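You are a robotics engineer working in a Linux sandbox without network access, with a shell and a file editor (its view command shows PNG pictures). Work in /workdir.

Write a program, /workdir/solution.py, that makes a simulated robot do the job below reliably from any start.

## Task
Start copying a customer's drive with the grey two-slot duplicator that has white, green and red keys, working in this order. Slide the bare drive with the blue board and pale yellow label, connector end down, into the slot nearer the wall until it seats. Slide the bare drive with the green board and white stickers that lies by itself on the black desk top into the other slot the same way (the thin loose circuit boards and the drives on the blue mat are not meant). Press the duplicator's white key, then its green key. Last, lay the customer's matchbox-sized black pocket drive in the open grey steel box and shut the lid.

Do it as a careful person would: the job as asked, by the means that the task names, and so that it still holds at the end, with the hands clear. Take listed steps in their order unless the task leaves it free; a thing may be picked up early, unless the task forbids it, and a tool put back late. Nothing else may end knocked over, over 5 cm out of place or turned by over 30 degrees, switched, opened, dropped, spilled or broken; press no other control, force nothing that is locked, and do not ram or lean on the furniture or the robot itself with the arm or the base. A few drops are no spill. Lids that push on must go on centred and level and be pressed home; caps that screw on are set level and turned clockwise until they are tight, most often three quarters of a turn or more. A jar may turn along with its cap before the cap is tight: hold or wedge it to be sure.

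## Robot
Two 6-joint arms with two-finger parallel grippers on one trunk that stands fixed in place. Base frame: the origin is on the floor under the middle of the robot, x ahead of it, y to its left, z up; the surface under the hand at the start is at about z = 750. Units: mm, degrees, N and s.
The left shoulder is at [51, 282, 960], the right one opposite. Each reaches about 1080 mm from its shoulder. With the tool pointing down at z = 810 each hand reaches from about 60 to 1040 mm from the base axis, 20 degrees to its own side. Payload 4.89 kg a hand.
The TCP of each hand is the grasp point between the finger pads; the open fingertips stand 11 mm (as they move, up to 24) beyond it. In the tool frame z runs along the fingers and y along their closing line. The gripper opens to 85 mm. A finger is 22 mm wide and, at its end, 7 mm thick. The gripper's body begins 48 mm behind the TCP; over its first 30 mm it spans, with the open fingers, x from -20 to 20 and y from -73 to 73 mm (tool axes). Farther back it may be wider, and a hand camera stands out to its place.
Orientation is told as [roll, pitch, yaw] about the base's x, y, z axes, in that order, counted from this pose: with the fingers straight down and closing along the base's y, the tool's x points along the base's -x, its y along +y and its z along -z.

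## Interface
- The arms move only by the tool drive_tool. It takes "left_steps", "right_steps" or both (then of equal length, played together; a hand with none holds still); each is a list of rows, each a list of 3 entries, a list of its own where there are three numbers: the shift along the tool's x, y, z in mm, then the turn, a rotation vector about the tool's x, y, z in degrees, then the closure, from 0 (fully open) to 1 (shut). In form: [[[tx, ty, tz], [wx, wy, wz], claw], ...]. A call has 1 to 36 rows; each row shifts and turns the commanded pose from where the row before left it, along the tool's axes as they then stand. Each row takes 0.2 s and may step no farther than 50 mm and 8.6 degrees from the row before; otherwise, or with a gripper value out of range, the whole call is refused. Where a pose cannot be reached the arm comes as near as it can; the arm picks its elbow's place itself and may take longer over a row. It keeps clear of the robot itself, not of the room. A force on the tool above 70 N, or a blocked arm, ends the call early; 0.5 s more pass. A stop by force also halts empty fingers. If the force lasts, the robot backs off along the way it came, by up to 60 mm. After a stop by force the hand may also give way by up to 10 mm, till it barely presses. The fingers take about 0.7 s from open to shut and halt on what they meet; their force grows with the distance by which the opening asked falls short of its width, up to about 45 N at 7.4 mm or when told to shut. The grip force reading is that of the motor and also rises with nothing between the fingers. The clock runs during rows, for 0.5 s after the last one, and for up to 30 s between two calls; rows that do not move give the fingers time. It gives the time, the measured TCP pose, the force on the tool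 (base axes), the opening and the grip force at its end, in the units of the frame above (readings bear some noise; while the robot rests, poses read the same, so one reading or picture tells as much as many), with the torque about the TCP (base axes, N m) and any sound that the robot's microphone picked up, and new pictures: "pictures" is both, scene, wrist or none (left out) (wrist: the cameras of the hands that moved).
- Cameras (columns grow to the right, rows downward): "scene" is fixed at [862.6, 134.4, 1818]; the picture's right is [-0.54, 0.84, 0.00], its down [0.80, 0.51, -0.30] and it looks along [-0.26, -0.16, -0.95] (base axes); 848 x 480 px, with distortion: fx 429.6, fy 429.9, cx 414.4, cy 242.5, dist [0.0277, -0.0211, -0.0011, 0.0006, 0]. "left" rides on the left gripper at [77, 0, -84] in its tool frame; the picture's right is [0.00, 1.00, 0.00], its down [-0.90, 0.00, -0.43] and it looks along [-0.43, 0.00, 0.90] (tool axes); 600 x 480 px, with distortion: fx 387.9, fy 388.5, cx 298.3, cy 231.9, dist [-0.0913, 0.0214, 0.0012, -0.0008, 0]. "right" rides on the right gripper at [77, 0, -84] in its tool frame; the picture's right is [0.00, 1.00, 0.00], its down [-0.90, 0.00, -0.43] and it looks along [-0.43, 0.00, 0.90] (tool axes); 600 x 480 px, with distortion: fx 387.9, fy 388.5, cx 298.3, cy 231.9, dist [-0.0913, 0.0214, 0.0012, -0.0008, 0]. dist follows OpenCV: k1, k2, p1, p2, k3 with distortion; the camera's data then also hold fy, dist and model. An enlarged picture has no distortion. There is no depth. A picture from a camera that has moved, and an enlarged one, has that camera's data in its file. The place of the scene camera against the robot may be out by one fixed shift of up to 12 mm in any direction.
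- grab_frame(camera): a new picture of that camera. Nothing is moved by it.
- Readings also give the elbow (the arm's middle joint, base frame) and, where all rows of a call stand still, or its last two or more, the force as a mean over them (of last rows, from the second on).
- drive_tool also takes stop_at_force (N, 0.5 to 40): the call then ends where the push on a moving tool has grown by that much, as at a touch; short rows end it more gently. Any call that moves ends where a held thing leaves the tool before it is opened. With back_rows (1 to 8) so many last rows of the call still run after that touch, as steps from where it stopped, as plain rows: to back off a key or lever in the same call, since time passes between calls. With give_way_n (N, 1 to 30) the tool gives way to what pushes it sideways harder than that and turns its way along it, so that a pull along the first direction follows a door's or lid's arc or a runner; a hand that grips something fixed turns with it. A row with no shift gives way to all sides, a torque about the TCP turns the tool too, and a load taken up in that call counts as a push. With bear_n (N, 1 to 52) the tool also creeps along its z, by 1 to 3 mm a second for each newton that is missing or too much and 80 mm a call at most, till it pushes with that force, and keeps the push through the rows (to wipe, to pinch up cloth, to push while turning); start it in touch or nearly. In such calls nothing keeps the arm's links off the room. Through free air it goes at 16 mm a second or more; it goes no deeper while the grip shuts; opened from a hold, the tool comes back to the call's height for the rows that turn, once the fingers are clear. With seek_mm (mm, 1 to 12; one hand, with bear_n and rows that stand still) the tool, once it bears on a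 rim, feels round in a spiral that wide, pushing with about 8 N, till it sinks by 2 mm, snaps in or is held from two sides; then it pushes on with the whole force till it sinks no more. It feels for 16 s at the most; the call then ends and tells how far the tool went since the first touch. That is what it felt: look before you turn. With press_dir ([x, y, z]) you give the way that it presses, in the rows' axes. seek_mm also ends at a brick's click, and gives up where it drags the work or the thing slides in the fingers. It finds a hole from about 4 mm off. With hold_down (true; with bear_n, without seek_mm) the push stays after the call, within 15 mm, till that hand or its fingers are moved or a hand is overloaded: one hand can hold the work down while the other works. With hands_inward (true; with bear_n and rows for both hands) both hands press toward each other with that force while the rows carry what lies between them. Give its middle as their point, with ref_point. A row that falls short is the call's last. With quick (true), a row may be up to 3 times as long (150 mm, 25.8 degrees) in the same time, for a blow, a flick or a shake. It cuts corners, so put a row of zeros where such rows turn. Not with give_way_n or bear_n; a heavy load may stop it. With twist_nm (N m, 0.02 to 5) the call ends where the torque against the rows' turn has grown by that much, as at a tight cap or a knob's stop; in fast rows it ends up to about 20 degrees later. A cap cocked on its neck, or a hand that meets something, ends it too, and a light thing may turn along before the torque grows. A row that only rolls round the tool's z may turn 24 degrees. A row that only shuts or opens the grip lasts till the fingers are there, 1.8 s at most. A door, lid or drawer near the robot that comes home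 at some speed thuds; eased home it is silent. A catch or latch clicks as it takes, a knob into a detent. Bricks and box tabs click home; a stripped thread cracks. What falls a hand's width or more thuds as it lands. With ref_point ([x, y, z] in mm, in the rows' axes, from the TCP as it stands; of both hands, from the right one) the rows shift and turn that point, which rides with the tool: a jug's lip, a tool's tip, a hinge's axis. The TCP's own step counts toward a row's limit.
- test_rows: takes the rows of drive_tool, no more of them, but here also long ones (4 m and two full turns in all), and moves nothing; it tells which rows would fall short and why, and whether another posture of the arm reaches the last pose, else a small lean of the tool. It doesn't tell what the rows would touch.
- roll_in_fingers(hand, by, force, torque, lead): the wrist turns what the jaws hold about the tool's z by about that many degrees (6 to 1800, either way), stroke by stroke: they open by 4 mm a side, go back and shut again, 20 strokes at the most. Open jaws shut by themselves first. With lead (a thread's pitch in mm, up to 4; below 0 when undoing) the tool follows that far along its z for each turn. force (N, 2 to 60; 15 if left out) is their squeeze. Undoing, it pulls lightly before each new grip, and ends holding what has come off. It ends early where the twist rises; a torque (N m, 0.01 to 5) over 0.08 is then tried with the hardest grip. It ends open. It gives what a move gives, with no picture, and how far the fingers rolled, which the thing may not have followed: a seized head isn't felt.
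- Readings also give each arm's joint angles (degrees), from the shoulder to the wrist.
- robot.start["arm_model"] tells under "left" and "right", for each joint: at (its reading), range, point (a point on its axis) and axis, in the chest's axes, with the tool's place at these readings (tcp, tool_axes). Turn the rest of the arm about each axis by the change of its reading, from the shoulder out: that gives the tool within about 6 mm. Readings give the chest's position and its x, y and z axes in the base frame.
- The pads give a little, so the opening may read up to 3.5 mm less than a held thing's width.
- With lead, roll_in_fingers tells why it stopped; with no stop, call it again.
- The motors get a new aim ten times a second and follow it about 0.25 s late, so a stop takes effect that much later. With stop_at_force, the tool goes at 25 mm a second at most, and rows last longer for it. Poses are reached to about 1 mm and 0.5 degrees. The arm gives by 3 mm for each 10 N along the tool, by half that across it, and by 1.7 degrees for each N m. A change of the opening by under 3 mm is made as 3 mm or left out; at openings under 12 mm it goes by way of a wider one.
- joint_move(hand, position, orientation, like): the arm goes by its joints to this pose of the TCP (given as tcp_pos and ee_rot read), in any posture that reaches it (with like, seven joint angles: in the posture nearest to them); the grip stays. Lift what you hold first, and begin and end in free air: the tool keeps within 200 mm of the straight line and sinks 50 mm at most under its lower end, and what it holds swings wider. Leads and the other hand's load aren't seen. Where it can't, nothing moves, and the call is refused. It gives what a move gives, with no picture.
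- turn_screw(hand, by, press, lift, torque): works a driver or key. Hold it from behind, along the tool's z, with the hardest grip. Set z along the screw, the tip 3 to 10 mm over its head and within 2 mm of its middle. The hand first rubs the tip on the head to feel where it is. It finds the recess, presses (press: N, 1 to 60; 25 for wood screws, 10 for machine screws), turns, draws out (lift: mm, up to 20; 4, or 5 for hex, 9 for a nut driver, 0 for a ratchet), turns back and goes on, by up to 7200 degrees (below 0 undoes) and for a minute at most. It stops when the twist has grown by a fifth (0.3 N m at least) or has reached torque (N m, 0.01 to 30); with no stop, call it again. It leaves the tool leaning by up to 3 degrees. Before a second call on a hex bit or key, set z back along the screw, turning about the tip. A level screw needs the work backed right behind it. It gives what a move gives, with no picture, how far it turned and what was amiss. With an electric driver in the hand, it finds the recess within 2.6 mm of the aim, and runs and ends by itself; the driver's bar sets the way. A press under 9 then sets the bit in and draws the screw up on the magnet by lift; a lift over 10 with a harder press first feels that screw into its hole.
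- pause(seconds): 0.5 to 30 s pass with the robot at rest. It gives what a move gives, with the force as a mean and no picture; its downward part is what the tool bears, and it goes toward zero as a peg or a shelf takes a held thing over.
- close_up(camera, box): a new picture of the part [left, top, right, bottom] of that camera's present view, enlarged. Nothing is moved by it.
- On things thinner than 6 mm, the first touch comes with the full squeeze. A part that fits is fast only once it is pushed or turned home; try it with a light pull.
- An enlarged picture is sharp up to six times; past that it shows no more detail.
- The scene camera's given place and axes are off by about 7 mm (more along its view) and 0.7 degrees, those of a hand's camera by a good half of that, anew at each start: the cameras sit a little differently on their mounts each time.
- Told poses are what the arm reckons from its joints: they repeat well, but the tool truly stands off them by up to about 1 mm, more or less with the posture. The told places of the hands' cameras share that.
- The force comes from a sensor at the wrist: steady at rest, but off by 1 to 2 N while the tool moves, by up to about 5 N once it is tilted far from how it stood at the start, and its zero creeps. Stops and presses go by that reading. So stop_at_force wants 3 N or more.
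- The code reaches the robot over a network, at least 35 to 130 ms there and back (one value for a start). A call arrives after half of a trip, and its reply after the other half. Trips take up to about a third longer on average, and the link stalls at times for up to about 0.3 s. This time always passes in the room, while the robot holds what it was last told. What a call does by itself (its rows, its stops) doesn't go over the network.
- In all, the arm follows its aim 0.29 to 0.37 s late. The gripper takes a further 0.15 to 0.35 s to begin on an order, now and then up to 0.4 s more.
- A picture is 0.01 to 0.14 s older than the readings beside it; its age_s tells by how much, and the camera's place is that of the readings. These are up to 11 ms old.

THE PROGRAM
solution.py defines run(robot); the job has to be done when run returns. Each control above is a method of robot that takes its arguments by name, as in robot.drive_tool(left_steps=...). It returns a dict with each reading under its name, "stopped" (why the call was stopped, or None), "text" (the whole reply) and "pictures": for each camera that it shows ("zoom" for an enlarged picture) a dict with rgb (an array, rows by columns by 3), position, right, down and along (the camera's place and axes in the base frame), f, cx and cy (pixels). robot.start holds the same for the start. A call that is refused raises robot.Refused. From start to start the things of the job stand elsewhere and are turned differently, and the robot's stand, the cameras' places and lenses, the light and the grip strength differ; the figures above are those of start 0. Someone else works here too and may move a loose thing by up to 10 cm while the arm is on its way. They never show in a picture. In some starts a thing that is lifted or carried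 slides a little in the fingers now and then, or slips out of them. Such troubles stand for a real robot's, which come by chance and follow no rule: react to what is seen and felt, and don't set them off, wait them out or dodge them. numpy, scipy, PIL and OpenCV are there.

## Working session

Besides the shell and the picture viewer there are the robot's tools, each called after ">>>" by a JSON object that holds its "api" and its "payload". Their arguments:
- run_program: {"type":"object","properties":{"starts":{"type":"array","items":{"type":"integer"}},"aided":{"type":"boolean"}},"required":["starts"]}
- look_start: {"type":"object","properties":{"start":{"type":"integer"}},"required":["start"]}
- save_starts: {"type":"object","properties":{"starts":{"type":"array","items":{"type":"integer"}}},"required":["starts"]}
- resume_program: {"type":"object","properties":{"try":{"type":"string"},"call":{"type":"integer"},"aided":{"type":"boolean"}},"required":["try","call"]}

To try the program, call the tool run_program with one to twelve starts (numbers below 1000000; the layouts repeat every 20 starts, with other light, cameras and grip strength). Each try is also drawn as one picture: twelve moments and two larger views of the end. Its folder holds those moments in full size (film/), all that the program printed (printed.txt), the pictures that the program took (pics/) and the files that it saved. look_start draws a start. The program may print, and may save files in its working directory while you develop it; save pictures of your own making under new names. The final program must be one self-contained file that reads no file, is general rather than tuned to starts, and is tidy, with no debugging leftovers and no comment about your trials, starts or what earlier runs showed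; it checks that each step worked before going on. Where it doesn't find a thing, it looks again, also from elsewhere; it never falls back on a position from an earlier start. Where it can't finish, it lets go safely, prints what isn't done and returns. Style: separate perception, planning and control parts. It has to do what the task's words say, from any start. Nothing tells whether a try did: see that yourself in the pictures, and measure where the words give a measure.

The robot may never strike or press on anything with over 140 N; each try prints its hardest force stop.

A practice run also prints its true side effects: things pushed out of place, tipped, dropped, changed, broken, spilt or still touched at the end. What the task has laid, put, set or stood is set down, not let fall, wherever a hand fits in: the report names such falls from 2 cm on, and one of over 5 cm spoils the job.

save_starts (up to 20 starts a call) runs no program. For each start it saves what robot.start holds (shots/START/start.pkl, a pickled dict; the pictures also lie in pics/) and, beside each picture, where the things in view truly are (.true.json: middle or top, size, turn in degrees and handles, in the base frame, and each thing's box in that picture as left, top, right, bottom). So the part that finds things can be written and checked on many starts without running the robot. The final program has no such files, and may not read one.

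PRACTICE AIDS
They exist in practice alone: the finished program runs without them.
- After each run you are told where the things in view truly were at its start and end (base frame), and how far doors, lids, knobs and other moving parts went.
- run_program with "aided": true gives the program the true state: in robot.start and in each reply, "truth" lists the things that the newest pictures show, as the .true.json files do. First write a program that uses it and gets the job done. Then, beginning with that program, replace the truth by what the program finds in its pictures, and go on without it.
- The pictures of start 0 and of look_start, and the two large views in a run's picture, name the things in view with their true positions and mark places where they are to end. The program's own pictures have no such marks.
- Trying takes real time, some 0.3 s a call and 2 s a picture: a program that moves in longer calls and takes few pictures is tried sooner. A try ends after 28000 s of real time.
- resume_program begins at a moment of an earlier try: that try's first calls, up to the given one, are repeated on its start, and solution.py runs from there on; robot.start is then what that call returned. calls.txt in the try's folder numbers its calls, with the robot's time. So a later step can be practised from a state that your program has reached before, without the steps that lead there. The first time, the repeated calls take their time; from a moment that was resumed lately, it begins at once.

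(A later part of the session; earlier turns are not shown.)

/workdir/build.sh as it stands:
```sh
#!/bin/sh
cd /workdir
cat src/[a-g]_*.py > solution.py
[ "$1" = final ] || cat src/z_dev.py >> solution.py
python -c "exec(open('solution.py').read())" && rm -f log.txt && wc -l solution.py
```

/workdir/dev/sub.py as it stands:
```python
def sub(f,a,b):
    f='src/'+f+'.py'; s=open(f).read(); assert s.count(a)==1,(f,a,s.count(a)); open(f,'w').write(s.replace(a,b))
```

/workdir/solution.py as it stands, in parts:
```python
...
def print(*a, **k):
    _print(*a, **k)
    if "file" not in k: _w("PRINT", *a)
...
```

```bash
cd /workdir; cat src/f_hand.py
```

```text
# ======================================================================================
# Control
# ======================================================================================

class Setback(Exception):
    """Something did not go as planned; the step can be tried anew."""


class NoWay(Setback):
    """The hand lacks the reach or the room for what was planned."""


class HemmedIn(Setback):
    """The fingers met something before they were in place."""


class Desk:
    """What is known of the things on the desk."""

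    def __init__(self):
        self.last_seen = {}
        self.left_at = {}  # For the things that have been handled: where they left the fingers.

    def __getitem__(self, shape):
        return self.last_seen[shape]

    @property
    def duplicator(self):
        """The duplicator's pose at its true height rather than at the height at which it appeared."""
        return laid_flat(DUPLICATOR, self[DUPLICATOR])

    def note(self, shape, pose):
        """Only a thing that has been handled can be anything but flat on the desk."""
        flat = shape not in self.left_at or lies_flat(shape, pose)
        self.last_seen[shape] = laid_flat(shape, pose) if flat else pose

    def relocate_duplicator(self, pose):
        """Note that the duplicator has moved, and with it what stands in it."""
        change = pose @ np.linalg.inv(self.duplicator)
        self.last_seen = {shape: change @ old if old[2, 3] > pose[2, 3] - 5 else old
                          for shape, old in self.last_seen.items()}

    def obstacles(self, apart_from=None):
        return [part for shape, pose in self.last_seen.items() if shape is not apart_from
                for part in obstacles_of(shape, pose)]


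class Hand:
    """One arm with its gripper and camera."""
    ROWS_PER_CALL = 36
    SQUEEZE = 10.0  # Enough for the full grip, while the fingers cannot snap shut on something that slips out.

    def __init__(self, robot, side, desk):
        self.robot, self.side, self.desk = robot, side, desk
        self.outward = 1 if side == "left" else -1
        self.reading = robot.start
        self.asked_gap = min(self.gap, FULL_GAP)
        self.mount = np.zeros(6)
        self.load = self.load_width = None
        self.trail = []  # The poses since the load was gripped.
        self.dead_ends = []  # The poses at which the arm met something, or from which it could not go on.

    @property
    def pose(self):
        pose = shift(*self.reading[f"{self.side}_tcp_pos"])
        pose[:3, :3] = Rotation.from_euler("xyz", self.reading[f"{self.side}_ee_rot"], degrees=True).as_matrix()
        return pose @ POINTING_DOWN

    @property
    def gap(self):
        return self.reading[f"{self.side}_finger_gap"]

    # Moving

    def steps(self, poses):
        steps = [step_between(start, end) for start, end in zip(poses, poses[1:])]
        closure = float(1 - self.asked_gap / FULL_GAP)
        return {f"{self.side}_steps": [[step[:3].tolist(), step[3:].tolist(), closure] for step in steps]}

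    def passed(self, poses):
        """Those of the poses that the hand has come through."""
        return poses[:np.argmin([np.hypot(*apart(self.pose, pose)) for pose in poses]) + 1]

    def play(self, poses, **options):
        """Run through the poses. Tells whether the hand met something; raises if its load slips."""
        while len(poses) > 1:
            part = poses[:self.ROWS_PER_CALL + 1]
            self.reading = self.robot.drive_tool(**self.steps(part), **options)
            stop, passed = self.reading["stopped"] or "", self.passed(part)
            if self.load:
                self.trail += passed[1:]
                if "left the tool" in stop or abs(self.gap - self.load_width) > 5:
                    self.give_up_load()
            if "left the tool" in stop:  # Empty fingers that spring back from the desk feel like that too.
                poses = course(self.pose, poses[min(len(passed), len(poses) - 1):], 45.0, 8.2)
            elif stop or "leant on" in self.reading["text"]:
                return True
            else:
                poses = poses[self.ROWS_PER_CALL:]
        return False

    def give_up_load(self):
        """Get the fingers clear of a load that has slipped. If they have caught it anew, they set it down first."""
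        load, self.load = self.load, None
        self.desk.left_at[load.shape] = (self.trail[-3:][0] @ load.pose)[:2, 3]  # The arm stops two rows late.
        self.hold_still(4)
        if self.gap > self.asked_gap + 3:
            self.feel(at_height(self.pose, DESK), force=6)
        self.let_go()
        raise Setback(f"the {load.shape.name} slipped out of the fingers")

    def hold_still(self, rows, **options):
        self.play([self.pose] * (rows + 1), **options)

    def move(self, *goals, stride=40.0, long_way=False):
        """Go through free air, more slowly with a load. If the arm does not get there, it goes back."""
        stride, angle = (min(stride, 25.0), 6.0) if self.load else (stride, 8.0)
        poses = course(self.pose, goals, stride, angle, long_way)
        if self.play(poses) or apart(self.pose, goals[-1])[0] > 8:
            self.dead_ends.append(self.pose)
            self.play(course(self.pose, self.passed(poses)[::-1], stride + 1, angle + 0.5))
            raise Setback(f"the {self.side} arm did not get through")

    def feel(self, *goals, force, stride=5.0):
        """Go until the push on the tool has grown by force, and tell whether it did."""
        return self.play(course(self.pose, goals, stride, 2.0), stop_at_force=force)

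    def reaches(self, goals, long_way=False):
        try:
            answer = self.robot.test_rows(**self.steps(course(self.pose, goals, 400.0, 60.0, long_way)))
        except self.robot.Refused:
            return False
        return "every row is in reach" in answer

    def set_out(self, plans, upto=None, may_touch=None):
        """Go through the goals, up to a given one, of the first plan that has room and is in reach; give that plan."""
        room = Room(self.desk.obstacles(apart_from=may_touch), self.outward, self.gap, self.load)
        dead_ends = [end for end in self.dead_ends if not is_near(end, self.pose, 40, 15)]
        for plan in plans:
            for long_way in (False, True) if room.lets_pass([self.pose, *plan.goals]) else ():
                poses = course(self.pose, plan.goals, 15.0, 10.0, long_way)
                if (room.lets_pass(poses) and not any(is_near(pose, end, 20, 8) for end in dead_ends for pose in poses)
                        and self.reaches([*plan.goals, *plan.further], long_way)):
                    self.move(*plan.goals[:upto], long_way=long_way)
                    return plan
        raise NoWay(f"the {self.side} hand has no way to its goal")

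    def go_to_any(self, poses):
        self.set_out(Plan([pose]) for pose in poses)

    def rise(self, height=TRAVEL_HEIGHT):
        """Go straight up; toward the robot or back along the fingers as well if that cannot be done."""
        if self.pose[2, 3] < height - 5:
            above = at_height(self.pose, height)
            try:
                self.go_to_any([above, shift(-100) @ above, at_height(self.pose @ shift(z=-150), height)])
            except NoWay:
                self.feel(above, force=10)

    def park(self):
        self.rise()
        self.go_to_any(shift(420, 420 * self.outward, height) @ tool_axes() for height in (1120, 1060))

    # Looking

    def look(self):
        self.hold_still(1, pictures="wrist")
        return self.view()

    def view(self):
        """The picture just taken, with the fingers left out."""
        view = View(self.reading["pictures"][self.side], self.mount)
        for body in finger_bodies(self.gap):
            view.hide(carry(self.pose, body))
        return view

    def calibrate(self):
        """Look at the desk from several sides to learn how the camera really sits on the hand."""
        views = []
        for back in (0, 70):
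            for x, y, yaw, tilt, roll in CALIBRATION_LOOKS:
                post = overlook((x - back, y * self.outward, DESK), tool_axes(yaw * self.outward, tilt, roll))
                with suppress(NoWay):
                    self.go_to_any([post])
                    views.append(self.look())
            mount = calibrate_mount(views)
            if mount is not None:
                self.mount = mount
                return
        raise Setback(f"the {self.side} camera could not be calibrated")

    def survey(self, place, yaw=None, height=TRAVEL_HEIGHT):
        """A view of a place on the desk: aslant toward a yaw, or else as steep as is handy."""
        self.rise()
        tilt = np.interp(place[0], [350, 600, 800, 1050], [-15, 0, 0, 18]) if yaw is None else 18
        posts = (overlook((*place, DESK), tool_axes(yaw or 0, tilt + more), height) for more in (0, 12, -12, 24))
        self.set_out(Plan([at_height(post, TRAVEL_HEIGHT), post]) for post in posts)
        return self.look()

    def see_load(self, view):
        """Note how the held drive sits in the fingers, and leave it out of the view."""
        shape = self.load.shape
        pose = locate_drive_near(view, shape, slipped_poses(self.pose, self.load))
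        if pose is None:
            raise Setback(f"the {shape.name} does not sit in the fingers as it should")
        self.load = Load(shape, np.linalg.inv(self.pose) @ pose)
        view.hide(carry(pose, 1.03 * shape.corners))

    # Handling things

    def open_to(self, gap):
        self.load, self.asked_gap = None, gap
        self.hold_still(3)

    def touch_down(self, goal, early=5.0):
        """Sink until the tool touches about at the goal."""
        if self.feel(raised(goal, early + 3), force=6):
            raise HemmedIn(f"something is in the way of the {self.side} hand")
        if not self.feel(raised(goal, -10), force=4, stride=1.0):
            raise Setback(f"the {self.side} hand did not touch where it should")

    def grip(self, shape, grip):
        """Bring the open fingers to both sides of a thing and shut them. Beside a flat one they feel for the desk."""
        pose = self.desk[shape]
        shut = grasp(shape, pose, grip, shape.width)
        if lies_flat(shape, pose):
            self.touch_down(grasp(shape, pose, grip, self.gap))
            above = self.pose[2, 3] - grasp(shape, pose, grip, self.gap)[2, 3]
            if above > 7:  # More than a cloth under the thing explains.
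                raise HemmedIn(f"the fingers did not get down beside the {shape.name}")
            self.move(raised(shut, above + 3))
            self.move(raised(shut, above + 0.7))
        elif self.feel(shut @ shift(z=-45), shut @ shift(z=-1.5), force=5, stride=3.0):
            self.move(self.pose @ shift(z=-30), stride=10.0)
            raise HemmedIn(f"the fingers did not get in beside the {shape.name}")
        self.asked_gap = shape.width - self.SQUEEZE
        self.hold_still(5)
        caught = self.gap
        if abs(caught - shape.width) > 4:
            self.let_go()
            raise Setback(f"the fingers closed to {caught:.0f} mm, not on the {shape.name}")
        self.load, self.load_width, self.trail = Load(shape, np.linalg.inv(self.pose) @ pose), caught, [self.pose]
        self.desk.left_at[shape] = self.desk.last_seen.pop(shape)[:2, 3]

    def let_go(self):
        """Open just wide enough and draw back along the fingers."""
        if self.load:
            shape, pose = self.load.shape, self.pose @ self.load.pose
            self.desk.left_at[shape] = pose[:2, 3]
            self.desk.note(shape, pose)
        self.open_to(min(max(self.gap, self.asked_gap + self.SQUEEZE) + 14, FULL_GAP))
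        self.move(self.pose @ shift(z=-45), stride=10.0)

    def set_down(self, pose):
        """Lower the load to this pose, and let go once it bears there."""
        self.touch_down(holding(self.load, pose), early=12.0)
        self.let_go()

    def put_back(self):
        """Take the load back the way it came, a little higher in case it has slid, and set it down where it was."""
        origin = self.trail[0]
        self.move(*(raised(pose, 15) for pose in self.trail[::-1]))
        self.feel(origin, raised(origin, -6), force=10, stride=2.0)
        self.let_go()

    def drag(self, touch, end):
        """Set the fingertips lightly on a thing and slide it along."""
        self.touch_down(touch, early=45.0)
        self.hold_still(6, bear_n=6)
        self.play(course(self.pose, [at_height(end, self.pose[2, 3])], 3.0, 2.0), bear_n=6)
        self.play(course(self.pose, [raised(self.pose, 35)], 10.0, 2.0))
```

```bash
cd /workdir; cat src/g_job.py
```

```text
class Scout:
    """Points the cameras at things and notes on the desk where they are."""
    SCENE_TILES = ((950, 0), (700, 0), (420, -40))
    SWEEP = ((800, -60), (800, 140), (1000, 50), (600, -120), (600, 120), (400, -120), (400, 100))

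    def __init__(self, robot, desk):
        self.robot, self.desk = robot, desk
        self.missed = []  # The poses at which a close look did not show what had been found there.

    def overview(self, shapes):
        """The rough poses of those of the things that the scene camera sees."""
        whole = View(self.robot.start["pictures"]["scene"])
        found = {}
        for tile in self.SCENE_TILES:
            missing = [shape for shape in shapes if shape not in found]
            if missing:
                middle = np.array([*tile, DESK])
                pixel, radius = whole.project(middle), 250 * whole.scale(middle)
                box = np.clip([pixel - radius, pixel + radius], 0, whole.rgb.shape[1::-1]).astype(int)
                view = View(self.robot.close_up(camera="scene", box=box.ravel().tolist())["pictures"]["zoom"])
                poses = {shape: locate(view, shape, tile, 270, FROM_AFAR) for shape in missing}
                found.update({shape: pose for shape, pose in poses.items() if pose is not None})
        return found

    def leads(self, hand, shape):
        """Places to look for a thing, the likeliest first. Where it fell is viewed from all sides, and closely."""
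        if shape in self.desk.last_seen:
            yield [self.desk[shape][:2, 3]]
        if shape in self.desk.left_at:
            place, height = self.desk.left_at[shape], min(TRAVEL_HEIGHT, DESK + 2.7 * shape.length)
            yield [place]
            yield from ([place, yaw, height] for yaw in (0, 60, -60, 120, -120, 180))
        hand.park()
        yield from ([pose[:2, 3]] for pose in self.overview([shape]).values())
        yield from ([place] for place in self.SWEEP)

    def find(self, hand, shape):
        """Search for a thing, and note and give its pose."""
        handled = shape in self.desk.left_at
        covers = obstacles_of(BOX, self.desk[BOX]) if handled and BOX in self.desk.last_seen else []
        for place, *slant in self.leads(hand, shape):
            with suppress(NoWay):
                view = hand.survey(place, *slant)
                pose = (locate_fallen if handled else locate)(view, shape, place, 190)
                if pose is not None and not is_hidden(covers, carry(pose, shape.corners).mean(axis=0), view):
                    self.desk.note(shape, pose)
                    return self.desk[shape]
        if shape.back and shape in self.desk.last_seen:
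            self.desk.left_at[shape] = self.desk.last_seen.pop(shape)[:2, 3]
        raise Setback(f"the {shape.name} was not found")

    def find_again(self, hand, shape):
        """Note the exact pose of a loose thing that should still be where it was last seen.

        If a new search has found it just where it was missed before, it is only hard to see from close by.
        """
        check = confirm_fallen if shape in self.desk.left_at else confirm
        pose = confirm_about(check, hand.look(), shape, self.desk[shape])
        if pose is not None:
            self.desk.note(shape, pose)
        elif not any(is_near(self.desk[shape], missed, 6, 10) for missed in self.missed):
            self.missed.append(self.desk[shape])
            raise Setback(f"the {shape.name} is not to be seen where it was")

    def see_duplicator(self, view):
        """Note the duplicator's pose as it appears in a view in which drives may hide parts of it."""
        top = DESK + DUPLICATOR.height
        for shape in self.desk.last_seen.keys() & {OLD_DRIVE, NEW_DRIVE}:
            corners = carry(self.desk[shape], 1.05 * shape.corners)
            if corners[:, 2].max() > top:
                view.hide(np.maximum(corners, [-np.inf, -np.inf, top]))
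        pose = confirm_about(confirm, view, DUPLICATOR, self.desk[DUPLICATOR], (20, 20, 4, 0.3, 0.3, 10))
        if pose is None:
            raise Setback("the duplicator is no longer where it was")
        self.desk.last_seen[DUPLICATOR] = level(pose[:3, 3], yaw_of(pose))

    def inspect_duplicator(self, hand):
        """A close view of the duplicator's top and front. A drive that has gone astray may hide too much of it."""
        for attempt in range(3):
            if attempt == 2 or DUPLICATOR not in self.desk.last_seen:
                self.find(hand, DUPLICATOR)
            duplicator = self.desk[DUPLICATOR]
            post = viewpoint(carry(duplicator, (-15, 0, 5)), tool_axes(yaw_of(duplicator), 28), 220)
            hand.rise(post[2, 3])
            hand.set_out(Plan([at_height(post, height), post])
                         for height in (max(post[2, 3], hand.pose[2, 3]), TRAVEL_HEIGHT))
            with suppress(Setback):
                self.see_duplicator(hand.look())
                return hand.view()
            pose = locate(hand.view(), DUPLICATOR, duplicator[:2, 3], 120, expected=True)
            if pose is not None and not is_near(pose, duplicator, 4, 3):
                self.desk.relocate_duplicator(pose)
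            elif self.desk.left_at:
                return hand.view()
        raise Setback("the duplicator cannot be made out")

    def look_into_slots(self, hand, shape):
        """The slot in which a drive stands and how far above its seat, or None and 0."""
        view = self.inspect_duplicator(hand)
        duplicator = self.desk[DUPLICATOR]
        for slot in (NEAR_SLOT, FAR_SLOT) if shape in self.desk.left_at else ():
            view.hide(carry(duplicator, block((-52, slot - 6), (-75, 75), (-DUPLICATOR.height, 1))))
            guesses = [drive_in_slot(duplicator, slot, height) for height in np.arange(-SLOT_DEPTH, 0, 3.0)]
            pose = locate_drive_near(view, shape, guesses)
            if pose is not None and any(is_near(pose, guess, 6, 8) for guess in guesses):
                standoff = pose[2, 3] - guesses[0][2, 3]
                self.desk.note(shape, raised(guesses[0], standoff))
                return slot, standoff
        return None, 0.0

    def look_at_box(self, hand):
        """A view of the whole box and its lid from above."""
        hand.rise()
        hand.go_to_any(box_lookouts(self.desk[BOX]))
        return hand.look()

    def inspect_box(self, hand):
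        """A view of the open box from above, and the angle of its lid."""
        for attempt in range(3):
            if attempt == 2 or BOX not in self.desk.last_seen:
                self.find(hand, BOX)
            view, before = self.look_at_box(hand), self.desk[BOX]
            box = locate(view, BOX, before[:2, 3], 120, expected=True)
            if box is not None:
                self.desk.note(BOX, box)
                angle = lid_angle(view, box)
                if angle is not None and is_near(box, before, 25, 15):
                    return view, angle
        raise Setback("the open box cannot be made out")

    def sees_box_shut(self, hand):
        return locate(self.look_at_box(hand), SHUT_BOX, self.desk[BOX][:2, 3], 120) is not None


class Job:
    """The steps of the task. Each one looks afresh, checks its result, and may be called again after a setback."""
    ATTEMPTS = 12

    def __init__(self, robot):
        self.robot, self.desk = robot, Desk()
        self.scout = Scout(robot, self.desk)
        self.left, self.right = Hand(robot, "left", self.desk), Hand(robot, "right", self.desk)
        self.first_surroundings = None  # Those of the box, before the pocket drive was handled.

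    # Picking things up

    def take(self, hand, shape, plans):
        """Lift a thing by the first of these plans that can be followed, and give the onward poses of that plan."""
        hand.open_to(OPEN_GAPS[shape])
        grip, onward = hand.set_out(plans, upto=2).choice
        if abs(grip.tilt) < 90:  # From its end, the camera sees too little of a thing's face.
            self.scout.find_again(hand, shape)
        if lies_flat(shape, self.desk[shape]):
            hand.move(backed_off(grasp(shape, self.desk[shape], grip, OPEN_GAPS[shape]), 35))
            self.scout.find_again(hand, shape)
        try:
            hand.grip(shape, grip)
        except HemmedIn:
            self.drag_free(hand, shape, self.scout.find(hand, shape))
            raise
        hand.move(raised(hand.pose, 12), stride=6.0)
        return onward

    def drag_free(self, hand, shape, pose):
        """Slide a thing that the fingers cannot get at a little way toward the clear place before the duplicator."""
        hand.open_to(DRAGGING_GAP)
        plans = drag_plans(shape, pose, staging_place(self.desk[DUPLICATOR]), self.desk.obstacles(apart_from=shape))
        touch, end = hand.set_out(plans, upto=2, may_touch=shape).further
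        self.desk.left_at[shape] = end[:2, 3]
        hand.drag(touch, end)

    def swing_drive(self, first, *later):
        """Bring the drive that was just lifted low over the desk to above the first pose, and see how it sits."""
        hand = self.left
        further = [holding(hand.load, pose) for pose in later]
        hand.set_out(Plan(route, further) for lift in DRIVE_LIFTS
                     for route in low_routes(hand.load, hand.pose, [first], lift))
        hand.see_load(hand.look())

    def rearrange(self, shape):
        """Set a drive that cannot be taken straight to its slot down in a handier way."""
        hand, pose, obstacles = self.left, self.desk[shape], self.desk.obstacles(apart_from=shape)

        def has_room(place, grip):
            load = gripped(shape, grip)
            return Room(obstacles, hand.outward, OPEN_GAPS[shape], load).admits(holding(load, place))

        plans = (plan for place in better_places(self.desk.duplicator, pose) for grip in ALL_GRIPS
                 if has_room(place, grip) for plan in grip_plans(shape, pose, grip, [place, place]))
        try:
            onward = self.take(hand, shape, plans)
        except NoWay:
            self.drag_free(hand, shape, self.scout.find(hand, shape))
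            raise
        self.swing_drive(*onward)
        hand.set_down(onward[0])
        hand.rise()

    # The drives

    def fetch_drive(self, shape, slot):
        """Take a drive from the desk, turn it, stand it upright and bring it over its slot."""
        hand = self.left
        self.scout.find(hand, shape)
        for _ in range(5):
            plans = (plan for grip in SLOT_GRIPS for plan in
                     grip_plans(shape, self.desk[shape], grip, way_into_slot(self.desk[DUPLICATOR], slot, grip)))
            try:
                onward = self.take(hand, shape, plans)
            except NoWay:
                self.rearrange(shape)
            else:
                self.swing_drive(*onward)
                hand.move(*(holding(hand.load, pose) for pose in onward[1:3]))
                return
        raise Setback(f"the {shape.name} cannot be taken")

    def regrip(self, shape):
        """Take hold of a drive that stands in a slot."""
        hand = self.left
        hand.open_to(OPEN_GAPS[shape])
        plans = (plan for grip in SLOT_GRIPS for plan in grip_plans(shape, self.desk[shape], grip))
        grip, _ = hand.set_out(plans, upto=2).choice
        hand.grip(shape, grip)

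    def enter_slot(self, slot):
        """Line the held drive up with the slot by sight and lower its end into it."""
        hand = self.left

        def tool(height, ahead=0.0, aside=0.0):
            return holding(hand.load, drive_in_slot(self.desk[DUPLICATOR] @ shift(y=aside), slot + ahead, height))

        def line_up():
            for _ in range(3):
                view = hand.look()
                hand.see_load(view)
                self.scout.see_duplicator(view)
                if is_near(at_height(hand.pose, tool(0)[2, 3]), tool(0), 3, 2):
                    break
                hand.move(tool(12), stride=10.0)

        for miss in ((0, 0), (0, 0), (1.5, 0), (-1.5, 0), (0, 1.5), (0, -1.5), (3, 0), (-3, 0)):
            line_up()
            hand.move(tool(7, *miss))
            hand.move(tool(4, *miss))
            if not hand.feel(tool(-10, *miss), force=4, stride=1.0):
                return
            hand.move(raised(hand.pose, 12), stride=4.0)
        raise Setback(f"the {hand.load.shape.name} does not enter its slot")

    def push_home(self, slot):
        """Push the held drive straight down until it bears, and let go of it."""
        hand = self.left
        seat = at_height(hand.pose, holding(hand.load, drive_in_slot(self.desk[DUPLICATOR], slot, -SLOT_DEPTH))[2, 3])
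        if hand.pose[2, 3] < seat[2, 3] + 8 or not hand.feel(raised(seat, 6), force=10, stride=2.0):
            hand.feel(raised(seat, -18), force=12, stride=1.0)
        hand.let_go()

    def load_drive(self, shape, slot):
        hand = self.left
        found, standoff = self.scout.look_into_slots(hand, shape)
        if found == slot and standoff < 2:
            return
        if found is None:
            self.fetch_drive(shape, slot)
        else:
            self.regrip(shape)
        if found not in (None, slot):
            hand.move(*(holding(hand.load, drive_in_slot(self.desk[DUPLICATOR], place, 16)) for place in (found, slot)),
                      stride=4.0)
        if found != slot:
            self.enter_slot(slot)
        self.push_home(slot)
        found, standoff = self.scout.look_into_slots(hand, shape)
        if found != slot or standoff >= 2:
            raise Setback(f"the {shape.name} is not seated")

    # The keys

    def press_key(self, key, before, after):
        """Press a key if the display reads as it should before, and see that it then reads as it should after."""
        hand = self.left
        view = self.scout.inspect_duplicator(hand)
        if read_display(view, self.desk[DUPLICATOR]) == before:
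            hand.open_to(0)
            hand.move(raised(key_touch(self.desk.duplicator, key), 35))
            self.scout.see_duplicator(hand.look())
            touch = key_touch(self.desk.duplicator, key)
            hand.move(raised(touch, 8), stride=10.0)
            hand.feel(raised(touch, -10), force=6, stride=1.0)
            hand.move(raised(touch, 25), stride=10.0)
            view = self.scout.inspect_duplicator(hand)
        word = read_display(view, self.desk[DUPLICATOR])
        if word not in after:
            raise Setback(f"the display reads {word or 'no known word'}")

    # The box

    def box_surroundings(self):
        view, _ = self.scout.inspect_box(self.right)
        return surroundings(view, self.desk[BOX])

    def pocket_drive_is_stowed(self):
        view, _ = self.scout.inspect_box(self.right)
        return holds_pocket_drive(view, self.desk[BOX])

    def pull_off_walls(self):
        """If the pocket drive has fallen against a wall of the box, pull it away, so that it comes to lie flat."""
        latest = self.box_surroundings()
        pose = newly_at_walls(self.desk[BOX], self.first_surroundings, latest)
        if pose is not None and np.linalg.norm(pose[:2, 3] - self.desk.left_at[POCKET_DRIVE]) < 120:
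            with suppress(Setback):
                self.drag_free(self.right, POCKET_DRIVE, pose)

    def take_pocket_drive(self):
        hand, shape = self.right, POCKET_DRIVE
        pose = self.scout.find(hand, shape)
        plans = (plan for grip in handiest_grips(shape, pose) for plan in grip_plans(shape, pose, grip))
        try:
            self.take(hand, shape, plans)
        except NoWay:
            self.drag_free(hand, shape, self.scout.find(hand, shape))
            raise

    def stow_pocket_drive(self):
        if POCKET_DRIVE in self.desk.left_at:
            self.pull_off_walls()
            if self.pocket_drive_is_stowed():
                return
        else:
            self.first_surroundings = self.box_surroundings()
        self.take_pocket_drive()
        hand, box = self.right, self.desk[BOX]
        try:
            laid = hand.set_out(box_plans(hand.load, hand.pose, box), upto=-1).choice
        except NoWay:
            hand.dead_ends.append(hand.trail[0])
            raise
        if has_moved(hand.look(), BOX, box):
            raise Setback("the box is no longer where it was")
        hand.set_down(laid)
        if not self.pocket_drive_is_stowed():
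            raise Setback("the pocket drive is not in the box")

    def shut_lid(self):
        hand = self.right
        if self.scout.sees_box_shut(hand):
            return
        _, angle = self.scout.inspect_box(hand)
        hand.open_to(LID_GAP)
        first, *arc, last, free, clear = hand.set_out(lid_plans(self.desk[BOX], angle)).further
        hand.move(first @ shift(z=-32))
        if has_moved(hand.look(), BOX, self.desk[BOX]):
            raise Setback("the box is no longer where it was")
        if hand.feel(first, force=4, stride=2.0) or hand.feel(*arc, force=10):
            hand.move(hand.pose @ shift(z=-50), stride=10.0)
            raise Setback("the fingers met something at the lid")
        hand.move(last, stride=1.5)
        hand.move(free, stride=0.8)
        hand.move(clear, stride=10.0)
        if not self.scout.sees_box_shut(hand):
            raise Setback("the lid is not shut")

    # The whole

    def prepare(self):
        self.right.park()
        self.left.park()
        self.desk.last_seen.update(self.scout.overview([DUPLICATOR, OLD_DRIVE, NEW_DRIVE, POCKET_DRIVE, BOX]))
        self.left.calibrate()

    def change_hands(self):
        self.left.park()
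        self.right.calibrate()

    def free_hands(self):
        """Put back what is still held, or else set it down where it is, and get the hands up."""
        for hand in (self.left, self.right):
            with suppress(Setback, self.robot.Refused):
                if hand.load:
                    hand.put_back()
            with suppress(Setback, self.robot.Refused):
                if hand.load:
                    hand.feel(at_height(hand.pose, DESK), force=6)
                    hand.let_go()
                hand.rise()

    def achieve(self, name, step):
        """Try a step until it has worked, and tell whether it did."""
        for hand in (self.left, self.right):
            hand.dead_ends.clear()
        for _ in range(self.ATTEMPTS):
            try:
                step()
                return True
            except (Setback, self.robot.Refused) as setback:
                print(f"Setback while trying to {name}: {setback}")
                self.free_hands()
        return False

    def withdraw(self):
        for hand in (self.left, self.right):
            with suppress(Setback, self.robot.Refused):
                hand.park()


def run(robot):
    job = Job(robot)
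    steps = [("look over the desk", job.prepare),
             ("seat the blue drive in the far slot", lambda: job.load_drive(OLD_DRIVE, FAR_SLOT)),
             ("seat the green drive in the near slot", lambda: job.load_drive(NEW_DRIVE, NEAR_SLOT)),
             ("press the white key", lambda: job.press_key(WHITE_KEY, "STANDBY", ["READY"])),
             ("press the green key", lambda: job.press_key(GREEN_KEY, "READY", ["CLONING", "CLONED"])),
             ("change hands", job.change_hands),
             ("lay the pocket drive in the box", job.stow_pocket_drive),
             ("shut the lid", job.shut_lid)]
    while steps and job.achieve(*steps[0]):
        steps.pop(0)
    job.withdraw()
    print("Not done: " + "; ".join(name for name, _ in steps) if steps else "All steps are done.")
```

```bash
cd /workdir; cat > /tmp/ed.py <<'EOF'
exec(open('dev/sub.py').read())
sub('g_job', '''            except (Setback, self.robot.Refused) as setback:
                print(f"Setback while''', '''            except Exception as setback:  # A refused call or an unusable picture is a setback as well.
                print(f"Setback while''')
EOF
python /tmp/ed.py; ./build.sh final; grep -n "except Exception" solution.py; grep -n -i "truth\|open(\|imwrite\|log(" solution.py; awk 'length>120' solution.py
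```

```text
1718 solution.py
1694:            except Exception as setback:  # A refused call or an unusable picture is a setback as well.
194:    return np.hypot(*np.gradient(cv2.GaussianBlur(np.log(lab[..., 0] + 8), (0, 0), blur)))
620:    return cv2.GaussianBlur(np.log(view.flatten(box @ shift(z=-10), (110, 90), 1.0)[..., 0] + 8), (0, 0), 1.5)
```

>>> {"api": "run_program", "payload": {"starts": [513,514,515,516,518,519,511,517,500,501,502,503], "aided": false}}

```text
start 513: the program ran to its end; ended at 377 s after 220 calls; force stops 0; side effects: none; picture: runs/042_start513/film.png
truly, at the start (base frame, mm): old customer drive middle [850.0, 100.0, 755.0], turned 90.0 degrees; duplicator's source bay top [1048.0, 100.0, 772.0], turned -90.0 degrees; new blank drive middle [690.0, 140.0, 755.0], turned 90.0 degrees; duplicator's target bay top [1014.0, 100.0, 772.0], turned -90.0 degrees; duplicator power key middle [985.0, 144.0, 809.0], slid to -0.0 (shut 0.0, open 2.0); duplicator clone key middle [985.0, 100.0, 809.0], slid to -0.0 (shut 0.0, open 2.0); small pocket drive middle [854.0, -90.0, 755.0], turned -90.0 degrees; steel drive box top [414.0, 21.0, 753.0], turned -101.0 degrees; steel box lid middle [501.0, 4.0, 854.0], turned to 110.0 degrees (shut 0.0, open 110.0); monitor power button middle [807.0, 461.0, 971.0], slid to -0.0 (shut 0.0, open 1.0); box lock screw middle [512.0, -3.0, 898.0], turned to -0.0 degrees (shut 0.0, open 90.0); mouse menu button middle [625.0, 472.0, 787.0], slid to -0.0 (shut 0.0, open 1.0); mouse wheel middle [627.0, 484.0, 783.0], turned to 0.0 degrees (shut 0.0, open 360.0); mouse main button middle [624.0, 496.0, 787.0], slid to -0.0 (shut 0.0, open 1.0); free grey cable end middle [677.0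, 295.0, 753.0], turned 172.0 degrees; black wireless mouse middle [599.0, 482.0, 772.0], turned -86.0 degrees
truly, at the end (base frame, mm): old customer drive middle [1047.0, 100.0, 822.0], turned -90.0 degrees; new blank drive middle [1014.0, 99.0, 822.0], turned -90.0 degrees; duplicator's target bay top [1014.0, 100.0, 772.0], turned -90.0 degrees; duplicator power key middle [985.0, 144.0, 809.0], slid to -0.0 (shut 0.0, open 2.0); duplicator clone key middle [985.0, 100.0, 809.0], slid to -0.0 (shut 0.0, open 2.0); small pocket drive middle [410.0, 21.0, 757.0], turned -90.0 degrees; steel drive box top [414.0, 20.0, 753.0], turned -101.0 degrees; steel box lid middle [404.0, 22.0, 786.0], turned to -0.0 degrees (shut 0.0, open 110.0); kitchen scale tare button middle [533.0, -349.0, 769.0], slid to -0.0 (shut 0.0, open 2.0); mouse menu button middle [625.0, 472.0, 787.0], slid to -0.0 (shut 0.0, open 1.0); mouse main button middle [624.0, 496.0, 787.0], slid to -0.0 (shut 0.0, open 1.0); black wireless mouse middle [599.0, 482.0, 772.0], turned -86.0 degrees; black adapter plug middle [545.0, 294.0, 754.0], turned -160.0 degrees; keyboard right arrow key middle [564.0, 578.0, 771.0], slid to -0.0 (shut 0.0, open 3.0); keyboard page down key middle [583.0, 578.0, 772.0], slid to -0.0 (shut 0.0, open 3.0); keyboard down arrow key middle [564.0, 597.0, 771.0], slid to -0.0 (shut 0.0, open 3.0)
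truly, parts that move: duplicator power key slides from 0 (shut) to 2 (open) mm: -0 at the start, -0 to 1.6 on the way, -0 at the end; duplicator clone key slides from 0 (shut) to 2 (open) mm: -0 at the start, -0 to 1.6 on the way, -0 at the end; steel box lid turns from 0 (shut) to 110 (open) degrees: 110 at the start, -0 to 110 on the way, -0 at the end; monitor power button slides from 0 (shut) to 1 (open) mm: -0 at the start, -0 to -0 on the way, -0 at the end; box lock screw turns from 0 (shut) to 90 (open) degrees: -0 at the start, -0 to -0 on the way, 0 at the end; mouse menu button slides from 0 (shut) to 1 (open) mm: -0 at the start, -0 to -0 on the way, -0 at the end; mouse wheel turns from 0 (shut) to 360 (open) degrees: 0 at the start, 0 to 0 on the way, 0 at the end; mouse main button slides from 0 (shut) to 1 (open) mm: -0 at the start, -0 to -0 on the way, -0 at the end
All steps are done.

start 514: the program ran to its end; ended at 492 s after 301 calls; force stops 0; side effects: none; picture: runs/042_start514/film.png
truly, at the start (base frame, mm): old customer drive middle [850.0, 50.0, 755.0], turned 90.0 degrees; duplicator's source bay top [1048.0, 50.0, 772.0], turned -90.0 degrees; new blank drive middle [690.0, 90.0, 755.0], turned 90.0 degrees; duplicator's target bay top [1014.0, 50.0, 772.0], turned -90.0 degrees; duplicator power key middle [985.0, 94.0, 809.0], slid to -0.0 (shut 0.0, open 2.0); duplicator clone key middle [985.0, 50.0, 809.0], slid to -0.0 (shut 0.0, open 2.0); small pocket drive middle [854.0, -140.0, 755.0], turned -90.0 degrees; steel drive box top [397.0, -207.0, 753.0], turned -19.0 degrees; steel box lid middle [426.0, -124.0, 854.0], turned to 110.0 degrees (shut 0.0, open 110.0); kitchen scale middle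 [625.0, -355.0, 759.0], turned -97.0 degrees; white screw pot middle [750.0, -235.0, 770.0], turned -90.0 degrees; black adapter plug middle [545.0, 244.0, 754.0], turned -160.0 degrees; kitchen scale tare button middle [533.0, -399.0, 769.0], slid to -0.0 (shut 0.0, open 2.0); marker pen middle [525.0, 90.0, 759.0], turned -84.0 degrees; black rubber bumper middle [620.0, 180.0, 753.0], turned -60.0 degrees; folded blue wiping cloth middle [590.0, -135.0, 753.0], its own corners [[503.0, -71.0, 751.0], [503.0, -78.0, 753.0], [507.0, -76.0, 754.0], [511.0, -73.0, 756.0]], 27% lying open
truly, at the end (base frame, mm): old customer drive middle [1047.0, 50.0, 822.0], turned -90.0 degrees; duplicator's source bay top [1048.0, 50.0, 772.0], turned -90.0 degrees; new blank drive middle [1014.0, 50.0, 822.0], turned -90.0 degrees; duplicator's target bay top [1014.0, 50.0, 772.0], turned -90.0 degrees; duplicator power key middle [985.0, 94.0, 809.0], slid to -0.0 (shut 0.0, open 2.0); duplicator clone key middle [985.0, 50.0, 809.0], slid to -0.0 (shut 0.0, open 2.0); steel drive box top [397.0, -207.0, 753.0], turned -19.0 degrees; steel box lid middle [394.0, -217.0, 786.0], turned to -0.0 degrees (shut 0.0, open 110.0); kitchen scale tare button middle [533.0, -399.0, 769.0], slid to -0.0 (shut 0.0, open 2.0); box lock screw middle [383.0, -262.0, 783.0], turned to 0.0 degrees (shut 0.0, open 90.0); mouse main button middle [624.0, 446.0, 787.0], slid to -0.0 (shut 0.0, open 1.0); mouse menu button middle [625.0, 422.0, 787.0], slid to -0.0 (shut 0.0, open 1.0); keyboard right arrow key middle [564.0, 528.0, 771.0], slid to -0.0 (shut 0.0, open 3.0); black wireless mouse middle [599.0, 432.0, 772.0], turned -86.0 degrees; keyboard down arrow key middle [564.0, 547.0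, 771.0], slid to -0.0 (shut 0.0, open 3.0); keyboard page down key middle [583.0, 528.0, 772.0], slid to -0.0 (shut 0.0, open 3.0)
truly, parts that move: duplicator power key slides from 0 (shut) to 2 (open) mm: -0 at the start, -0 to 1.8 on the way, -0 at the end; duplicator clone key slides from 0 (shut) to 2 (open) mm: -0 at the start, -0 to 1.8 on the way, -0 at the end; steel box lid turns from 0 (shut) to 110 (open) degrees: 110 at the start, -0 to 110 on the way, -0 at the end; kitchen scale tare button slides from 0 (shut) to 2 (open) mm: -0 at the start, -0 to -0 on the way, -0 at the end; mouse main button slides from 0 (shut) to 1 (open) mm: -0 at the start, -0 to -0 on the way, -0 at the end; mouse menu button slides from 0 (shut) to 1 (open) mm: -0 at the start, -0 to -0 on the way, -0 at the end; keyboard right arrow key slides from 0 (shut) to 3 (open) mm: -0 at the start, -0 to -0 on the way, -0 at the end; mouse wheel turns from 0 (shut) to 360 (open) degrees: 0 at the start, 0 to 0 on the way, 0 at the end
Setback while trying to seat the blue drive in the far slot: the blue drive is not to be seen where it was
Setback while trying to seat the blue drive in the far slot: the blue drive slipped out of the fingers
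Setback while trying to seat the blue drive in the far slot: the blue drive slipped out of the fingers
All steps are done.

start 515: the program ran to its end; ended at 372 s after 221 calls; force stops 0; side effects: none; picture: runs/042_start515/film.png
truly, at the start (base frame, mm): old customer drive middle [850.0, 50.0, 755.0], turned 90.0 degrees; duplicator's source bay top [1048.0, 50.0, 772.0], turned -90.0 degrees; new blank drive middle [690.0, 90.0, 755.0], turned 90.0 degrees; duplicator's target bay top [1014.0, 50.0, 772.0], turned -90.0 degrees; duplicator power key middle [985.0, 94.0, 809.0], slid to -0.0 (shut 0.0, open 2.0); duplicator clone key middle [985.0, 50.0, 809.0], slid to -0.0 (shut 0.0, open 2.0); small pocket drive middle [854.0, -140.0, 755.0], turned -90.0 degrees; steel drive box top [422.0, -157.0, 753.0], turned -154.0 degrees; steel box lid middle [460.0, -237.0, 854.0], turned to 110.0 degrees (shut 0.0, open 110.0); box lock screw middle [462.0, -251.0, 898.0], turned to -0.0 degrees (shut 0.0, open 90.0); marker pen middle [525.0, 90.0, 759.0], turned -84.0 degrees; kitchen scale tare button middle [533.0, -399.0, 769.0], slid to -0.0 (shut 0.0, open 2.0); steel drive box middle [419.0, -151.0, 767.0], turned -154.0 degrees; black rubber bumper middle [620.0, 180.0, 753.0], turned -60.0 degrees; black adapter plug middle [545.0, 244.0, 754.0], turned -160.0 degrees; black rubber bumper middle [632.0, 158.0, 753.0], turned 10.0 degrees
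truly, at the end (base frame, mm): old customer drive middle [1049.0, 50.0, 822.0], turned -90.0 degrees; duplicator's source bay top [1048.0, 50.0, 772.0], turned -90.0 degrees; new blank drive middle [1013.0, 50.0, 822.0], turned -90.0 degrees; duplicator's target bay top [1014.0, 50.0, 772.0], turned -90.0 degrees; duplicator power key middle [985.0, 94.0, 809.0], slid to -0.0 (shut 0.0, open 2.0); duplicator clone key middle [985.0, 50.0, 809.0], slid to -0.0 (shut 0.0, open 2.0); steel drive box top [422.0, -157.0, 753.0], turned -154.0 degrees; steel box lid middle [417.0, -148.0, 786.0], turned to -0.0 degrees (shut 0.0, open 110.0); kitchen scale tare button middle [533.0, -399.0, 769.0], slid to -0.0 (shut 0.0, open 2.0); mouse main button middle [624.0, 446.0, 787.0], slid to -0.0 (shut 0.0, open 1.0); mouse menu button middle [625.0, 422.0, 787.0], slid to -0.0 (shut 0.0, open 1.0); keyboard right arrow key middle [564.0, 528.0, 771.0], slid to -0.0 (shut 0.0, open 3.0); black wireless mouse middle [599.0, 432.0, 772.0], turned -86.0 degrees; keyboard down arrow key middle [564.0, 547.0, 771.0], slid to -0.0 (shut 0.0, open 3.0); keyboard page down key middle [583.0, 528.0, 772.0], slid to -0.0 (shut 0.0, open 3.0); keyboard up arrow key middle [583.0, 547.0, 772.0], slid to -0.0 (shut 0.0, open 3.0)
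truly, parts that move: duplicator power key slides from 0 (shut) to 2 (open) mm: -0 at the start, -0 to 1.8 on the way, -0 at the end; duplicator clone key slides from 0 (shut) to 2 (open) mm: -0 at the start, -0 to 1.6 on the way, -0 at the end; steel box lid turns from 0 (shut) to 110 (open) degrees: 110 at the start, -0 to 110 on the way, -0 at the end; box lock screw turns from 0 (shut) to 90 (open) degrees: -0 at the start, -0 to -0 on the way, 0 at the end; kitchen scale tare button slides from 0 (shut) to 2 (open) mm: -0 at the start, -0 to -0 on the way, -0 at the end; mouse main button slides from 0 (shut) to 1 (open) mm: -0 at the start, -0 to -0 on the way, -0 at the end; mouse menu button slides from 0 (shut) to 1 (open) mm: -0 at the start, -0 to -0 on the way, -0 at the end; keyboard right arrow key slides from 0 (shut) to 3 (open) mm: -0 at the start, -0 to -0 on the way, -0 at the end
All steps are done.

start 516: the program ran to its end; ended at 395 s after 223 calls; force stops 0; side effects: none; picture: runs/042_start516/film.png
truly, at the start (base frame, mm): old customer drive middle [850.0, 50.0, 755.0], turned 90.0 degrees; duplicator's source bay top [1048.0, 50.0, 772.0], turned -90.0 degrees; new blank drive middle [690.0, 90.0, 755.0], turned 90.0 degrees; duplicator's target bay top [1014.0, 50.0, 772.0], turned -90.0 degrees; duplicator power key middle [985.0, 94.0, 809.0], slid to -0.0 (shut 0.0, open 2.0); duplicator clone key middle [985.0, 50.0, 809.0], slid to -0.0 (shut 0.0, open 2.0); small pocket drive middle [854.0, -140.0, 755.0], turned -90.0 degrees; steel drive box top [373.0, -11.0, 753.0], turned -97.0 degrees; steel box lid middle [461.0, -22.0, 854.0], turned to 110.0 degrees (shut 0.0, open 110.0); box lock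 screw middle [473.0, -28.0, 898.0], turned to -0.0 degrees (shut 0.0, open 90.0); kitchen scale middle [625.0, -355.0, 759.0], turned -97.0 degrees; monitor power button middle [807.0, 411.0, 971.0], slid to -0.0 (shut 0.0, open 1.0); kitchen scale tare button middle [533.0, -399.0, 769.0], slid to -0.0 (shut 0.0, open 2.0); black adapter plug middle [545.0, 244.0, 754.0], turned -160.0 degrees; white screw pot middle [750.0, -235.0, 770.0], turned -90.0 degrees; folded blue wiping cloth middle [590.0, -135.0, 753.0], its own corners [[503.0, -71.0, 751.0], [503.0, -78.0, 753.0], [507.0, -76.0, 754.0], [511.0, -73.0, 756.0]], 27% lying open
truly, at the end (base frame, mm): old customer drive middle [1048.0, 50.0, 822.0], turned -90.0 degrees; duplicator's source bay top [1048.0, 50.0, 772.0], turned -90.0 degrees; new blank drive middle [1013.0, 49.0, 822.0], turned -90.0 degrees; duplicator's target bay top [1014.0, 50.0, 772.0], turned -90.0 degrees; duplicator power key middle [985.0, 94.0, 809.0], slid to -0.0 (shut 0.0, open 2.0); duplicator clone key middle [985.0, 50.0, 809.0], slid to -0.0 (shut 0.0, open 2.0); steel drive box top [373.0, -11.0, 753.0], turned -97.0 degrees; steel box lid middle [363.0, -10.0, 786.0], turned to -0.0 degrees (shut 0.0, open 110.0); kitchen scale tare button middle [533.0, -399.0, 769.0], slid to -0.0 (shut 0.0, open 2.0); mouse main button middle [624.0, 446.0, 787.0], slid to -0.0 (shut 0.0, open 1.0); mouse menu button middle [625.0, 422.0, 787.0], slid to -0.0 (shut 0.0, open 1.0); keyboard right arrow key middle [564.0, 528.0, 771.0], slid to -0.0 (shut 0.0, open 3.0); black wireless mouse middle [599.0, 432.0, 772.0], turned -86.0 degrees; keyboard down arrow key middle [564.0, 547.0, 771.0], slid to -0.0 (shut 0.0, open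 3.0); keyboard page down key middle [583.0, 528.0, 772.0], slid to -0.0 (shut 0.0, open 3.0); keyboard up arrow key middle [583.0, 547.0, 772.0], slid to -0.0 (shut 0.0, open 3.0)
truly, parts that move: duplicator power key slides from 0 (shut) to 2 (open) mm: -0 at the start, -0 to 1.8 on the way, -0 at the end; duplicator clone key slides from 0 (shut) to 2 (open) mm: -0 at the start, -0 to 1.7 on the way, -0 at the end; steel box lid turns from 0 (shut) to 110 (open) degrees: 110 at the start, -0 to 110 on the way, -0 at the end; box lock screw turns from 0 (shut) to 90 (open) degrees: -0 at the start, -0 to -0 on the way, 0 at the end; monitor power button slides from 0 (shut) to 1 (open) mm: -0 at the start, -0 to -0 on the way, -0 at the end; kitchen scale tare button slides from 0 (shut) to 2 (open) mm: -0 at the start, -0 to -0 on the way, -0 at the end; mouse main button slides from 0 (shut) to 1 (open) mm: -0 at the start, -0 to -0 on the way, -0 at the end; mouse menu button slides from 0 (shut) to 1 (open) mm: -0 at the start, -0 to -0 on the way, -0 at the end
All steps are done.

start 518: the program ran to its end; ended at 413 s after 223 calls; force stops 0; side effects: none; picture: runs/042_start518/film.png
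truly, at the start (base frame, mm): old customer drive middle [850.0, 100.0, 755.0], turned 90.0 degrees; duplicator's source bay top [1048.0, 100.0, 772.0], turned -90.0 degrees; new blank drive middle [690.0, 140.0, 755.0], turned 90.0 degrees; duplicator's target bay top [1014.0, 100.0, 772.0], turned -90.0 degrees; duplicator power key middle [985.0, 144.0, 809.0], slid to -0.0 (shut 0.0, open 2.0); duplicator clone key middle [985.0, 100.0, 809.0], slid to -0.0 (shut 0.0, open 2.0); small pocket drive middle [854.0, -90.0, 755.0], turned -90.0 degrees; steel drive box top [385.0, -64.0, 753.0], turned -12.0 degrees; steel box lid middle [403.0, 22.0, 854.0], turned to 110.0 degrees (shut 0.0, open 110.0); black adapter plug middle [545.0, 294.0, 754.0], turned -160.0 degrees; marker pen middle [525.0, 140.0, 759.0], turned -84.0 degrees; black rubber bumper middle [620.0, 230.0, 753.0], turned -60.0 degrees; black rubber bumper middle [632.0, 208.0, 753.0], turned 10.0 degrees; kitchen scale tare button middle [533.0, -349.0, 769.0], slid to -0.0 (shut 0.0, open 2.0); free grey cable end middle [677.0, 295.0, 753.0], turned 172.0 degrees; kitchen scale middle [625.0, -305.0, 759.0], turned -97.0 degrees
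truly, at the end (base frame, mm): old customer drive middle [1048.0, 100.0, 822.0], turned -90.0 degrees; duplicator's source bay top [1048.0, 100.0, 772.0], turned -90.0 degrees; new blank drive middle [1013.0, 100.0, 822.0], turned -90.0 degrees; duplicator's target bay top [1014.0, 100.0, 772.0], turned -90.0 degrees; duplicator power key middle [985.0, 144.0, 809.0], slid to -0.0 (shut 0.0, open 2.0); duplicator clone key middle [985.0, 100.0, 809.0], slid to -0.0 (shut 0.0, open 2.0); steel drive box top [385.0, -64.0, 753.0], turned -12.0 degrees; steel box lid middle [383.0, -74.0, 786.0], turned to -0.0 degrees (shut 0.0, open 110.0); kitchen scale tare button middle [533.0, -349.0, 769.0], slid to -0.0 (shut 0.0, open 2.0); mouse menu button middle [625.0, 472.0, 787.0], slid to -0.0 (shut 0.0, open 1.0); mouse main button middle [624.0, 496.0, 787.0], slid to -0.0 (shut 0.0, open 1.0); black wireless mouse middle [599.0, 482.0, 772.0], turned -86.0 degrees; black adapter plug middle [545.0, 294.0, 754.0], turned -160.0 degrees; keyboard right arrow key middle [564.0, 578.0, 771.0], slid to -0.0 (shut 0.0, open 3.0); keyboard page down key middle [583.0, 578.0, 772.0], slid to -0.0 (shut 0.0, open 3.0); keyboard down arrow key middle [564.0, 597.0, 771.0], slid to -0.0 (shut 0.0, open 3.0)
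truly, parts that move: duplicator power key slides from 0 (shut) to 2 (open) mm: -0 at the start, -0 to 1.8 on the way, -0 at the end; duplicator clone key slides from 0 (shut) to 2 (open) mm: -0 at the start, -0 to 1.9 on the way, -0 at the end; steel box lid turns from 0 (shut) to 110 (open) degrees: 110 at the start, -0 to 110 on the way, -0 at the end; kitchen scale tare button slides from 0 (shut) to 2 (open) mm: -0 at the start, -0 to -0 on the way, -0 at the end; mouse menu button slides from 0 (shut) to 1 (open) mm: -0 at the start, -0 to -0 on the way, -0 at the end; mouse main button slides from 0 (shut) to 1 (open) mm: -0 at the start, -0 to -0 on the way, -0 at the end; mouse wheel turns from 0 (shut) to 360 (open) degrees: 0 at the start, 0 to 0 on the way, 0 at the end; keyboard right arrow key slides from 0 (shut) to 3 (open) mm: -0 at the start, -0 to -0 on the way, -0 at the end
All steps are done.

start 519: the program ran to its end; ended at 404 s after 245 calls; force stops 0; side effects: none; picture: runs/042_start519/film.png
truly, at the start (base frame, mm): old customer drive middle [850.0, 150.0, 755.0], turned 90.0 degrees; duplicator's source bay top [1048.0, 150.0, 772.0], turned -90.0 degrees; new blank drive middle [690.0, 190.0, 755.0], turned 90.0 degrees; duplicator's target bay top [1014.0, 150.0, 772.0], turned -90.0 degrees; duplicator power key middle [985.0, 194.0, 809.0], slid to -0.0 (shut 0.0, open 2.0); duplicator clone key middle [985.0, 150.0, 809.0], slid to -0.0 (shut 0.0, open 2.0); small pocket drive middle [854.0, -40.0, 755.0], turned -90.0 degrees; steel drive box top [381.0, -156.0, 753.0], turned -64.0 degrees; steel box lid middle [460.0, -117.0, 854.0], turned to 110.0 degrees (shut 0.0, open 110.0); black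 adapter plug middle [545.0, 344.0, 754.0], turned -160.0 degrees; kitchen scale middle [625.0, -255.0, 759.0], turned -97.0 degrees; marker pen middle [525.0, 190.0, 759.0], turned -84.0 degrees; black rubber bumper middle [620.0, 280.0, 753.0], turned -60.0 degrees; black rubber bumper middle [632.0, 258.0, 753.0], turned 10.0 degrees; kitchen scale tare button middle [533.0, -299.0, 769.0], slid to -0.0 (shut 0.0, open 2.0); white screw pot middle [750.0, -135.0, 770.0], turned -90.0 degrees
truly, at the end (base frame, mm): old customer drive middle [1048.0, 149.0, 822.0], turned -90.0 degrees; duplicator's source bay top [1048.0, 150.0, 772.0], turned -90.0 degrees; new blank drive middle [1014.0, 151.0, 822.0], turned -90.0 degrees; duplicator's target bay top [1014.0, 150.0, 772.0], turned -90.0 degrees; duplicator power key middle [985.0, 194.0, 809.0], slid to -0.0 (shut 0.0, open 2.0); duplicator clone key middle [985.0, 150.0, 809.0], slid to -0.0 (shut 0.0, open 2.0); small pocket drive middle [379.0, -160.0, 757.0], turned -116.0 degrees; steel drive box top [382.0, -155.0, 753.0], turned -64.0 degrees; steel box lid middle [373.0, -160.0, 786.0], turned to -0.0 degrees (shut 0.0, open 110.0); kitchen scale tare button middle [533.0, -299.0, 769.0], slid to -0.0 (shut 0.0, open 2.0); black adapter plug middle [545.0, 344.0, 754.0], turned -160.0 degrees; black wireless mouse middle [599.0, 532.0, 772.0], turned -86.0 degrees; box lock screw middle [334.0, -184.0, 783.0], turned to 0.0 degrees (shut 0.0, open 90.0); marker pen middle [525.0, 190.0, 759.0], turned -84.0 degrees; kitchen scale middle [625.0, -255.0, 759.0], turned -97.0 degrees; steel drive box middle [376.0, -158.0, 767.0], turned -64.0 degrees
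truly, parts that move: duplicator power key slides from 0 (shut) to 2 (open) mm: -0 at the start, -0 to 1.8 on the way, -0 at the end; duplicator clone key slides from 0 (shut) to 2 (open) mm: -0 at the start, -0 to 1.7 on the way, -0 at the end; steel box lid turns from 0 (shut) to 110 (open) degrees: 110 at the start, -0 to 110 on the way, -0 at the end; kitchen scale tare button slides from 0 (shut) to 2 (open) mm: -0 at the start, -0 to -0 on the way, -0 at the end; mouse menu button slides from 0 (shut) to 1 (open) mm: -0 at the start, -0 to -0 on the way, -0 at the end; mouse main button slides from 0 (shut) to 1 (open) mm: -0 at the start, -0 to -0 on the way, -0 at the end; mouse wheel turns from 0 (shut) to 360 (open) degrees: 0 at the start, 0 to 0 on the way, 0 at the end; keyboard right arrow key slides from 0 (shut) to 3 (open) mm: -0 at the start, -0 to -0 on the way, -0 at the end
Setback while trying to lay the pocket drive in the box: the pocket drive is not to be seen where it was
All steps are done.

start 511: the program ran to its end; ended at 405 s after 219 calls; force stops 0; side effects: none; picture: runs/042_start511/film.png
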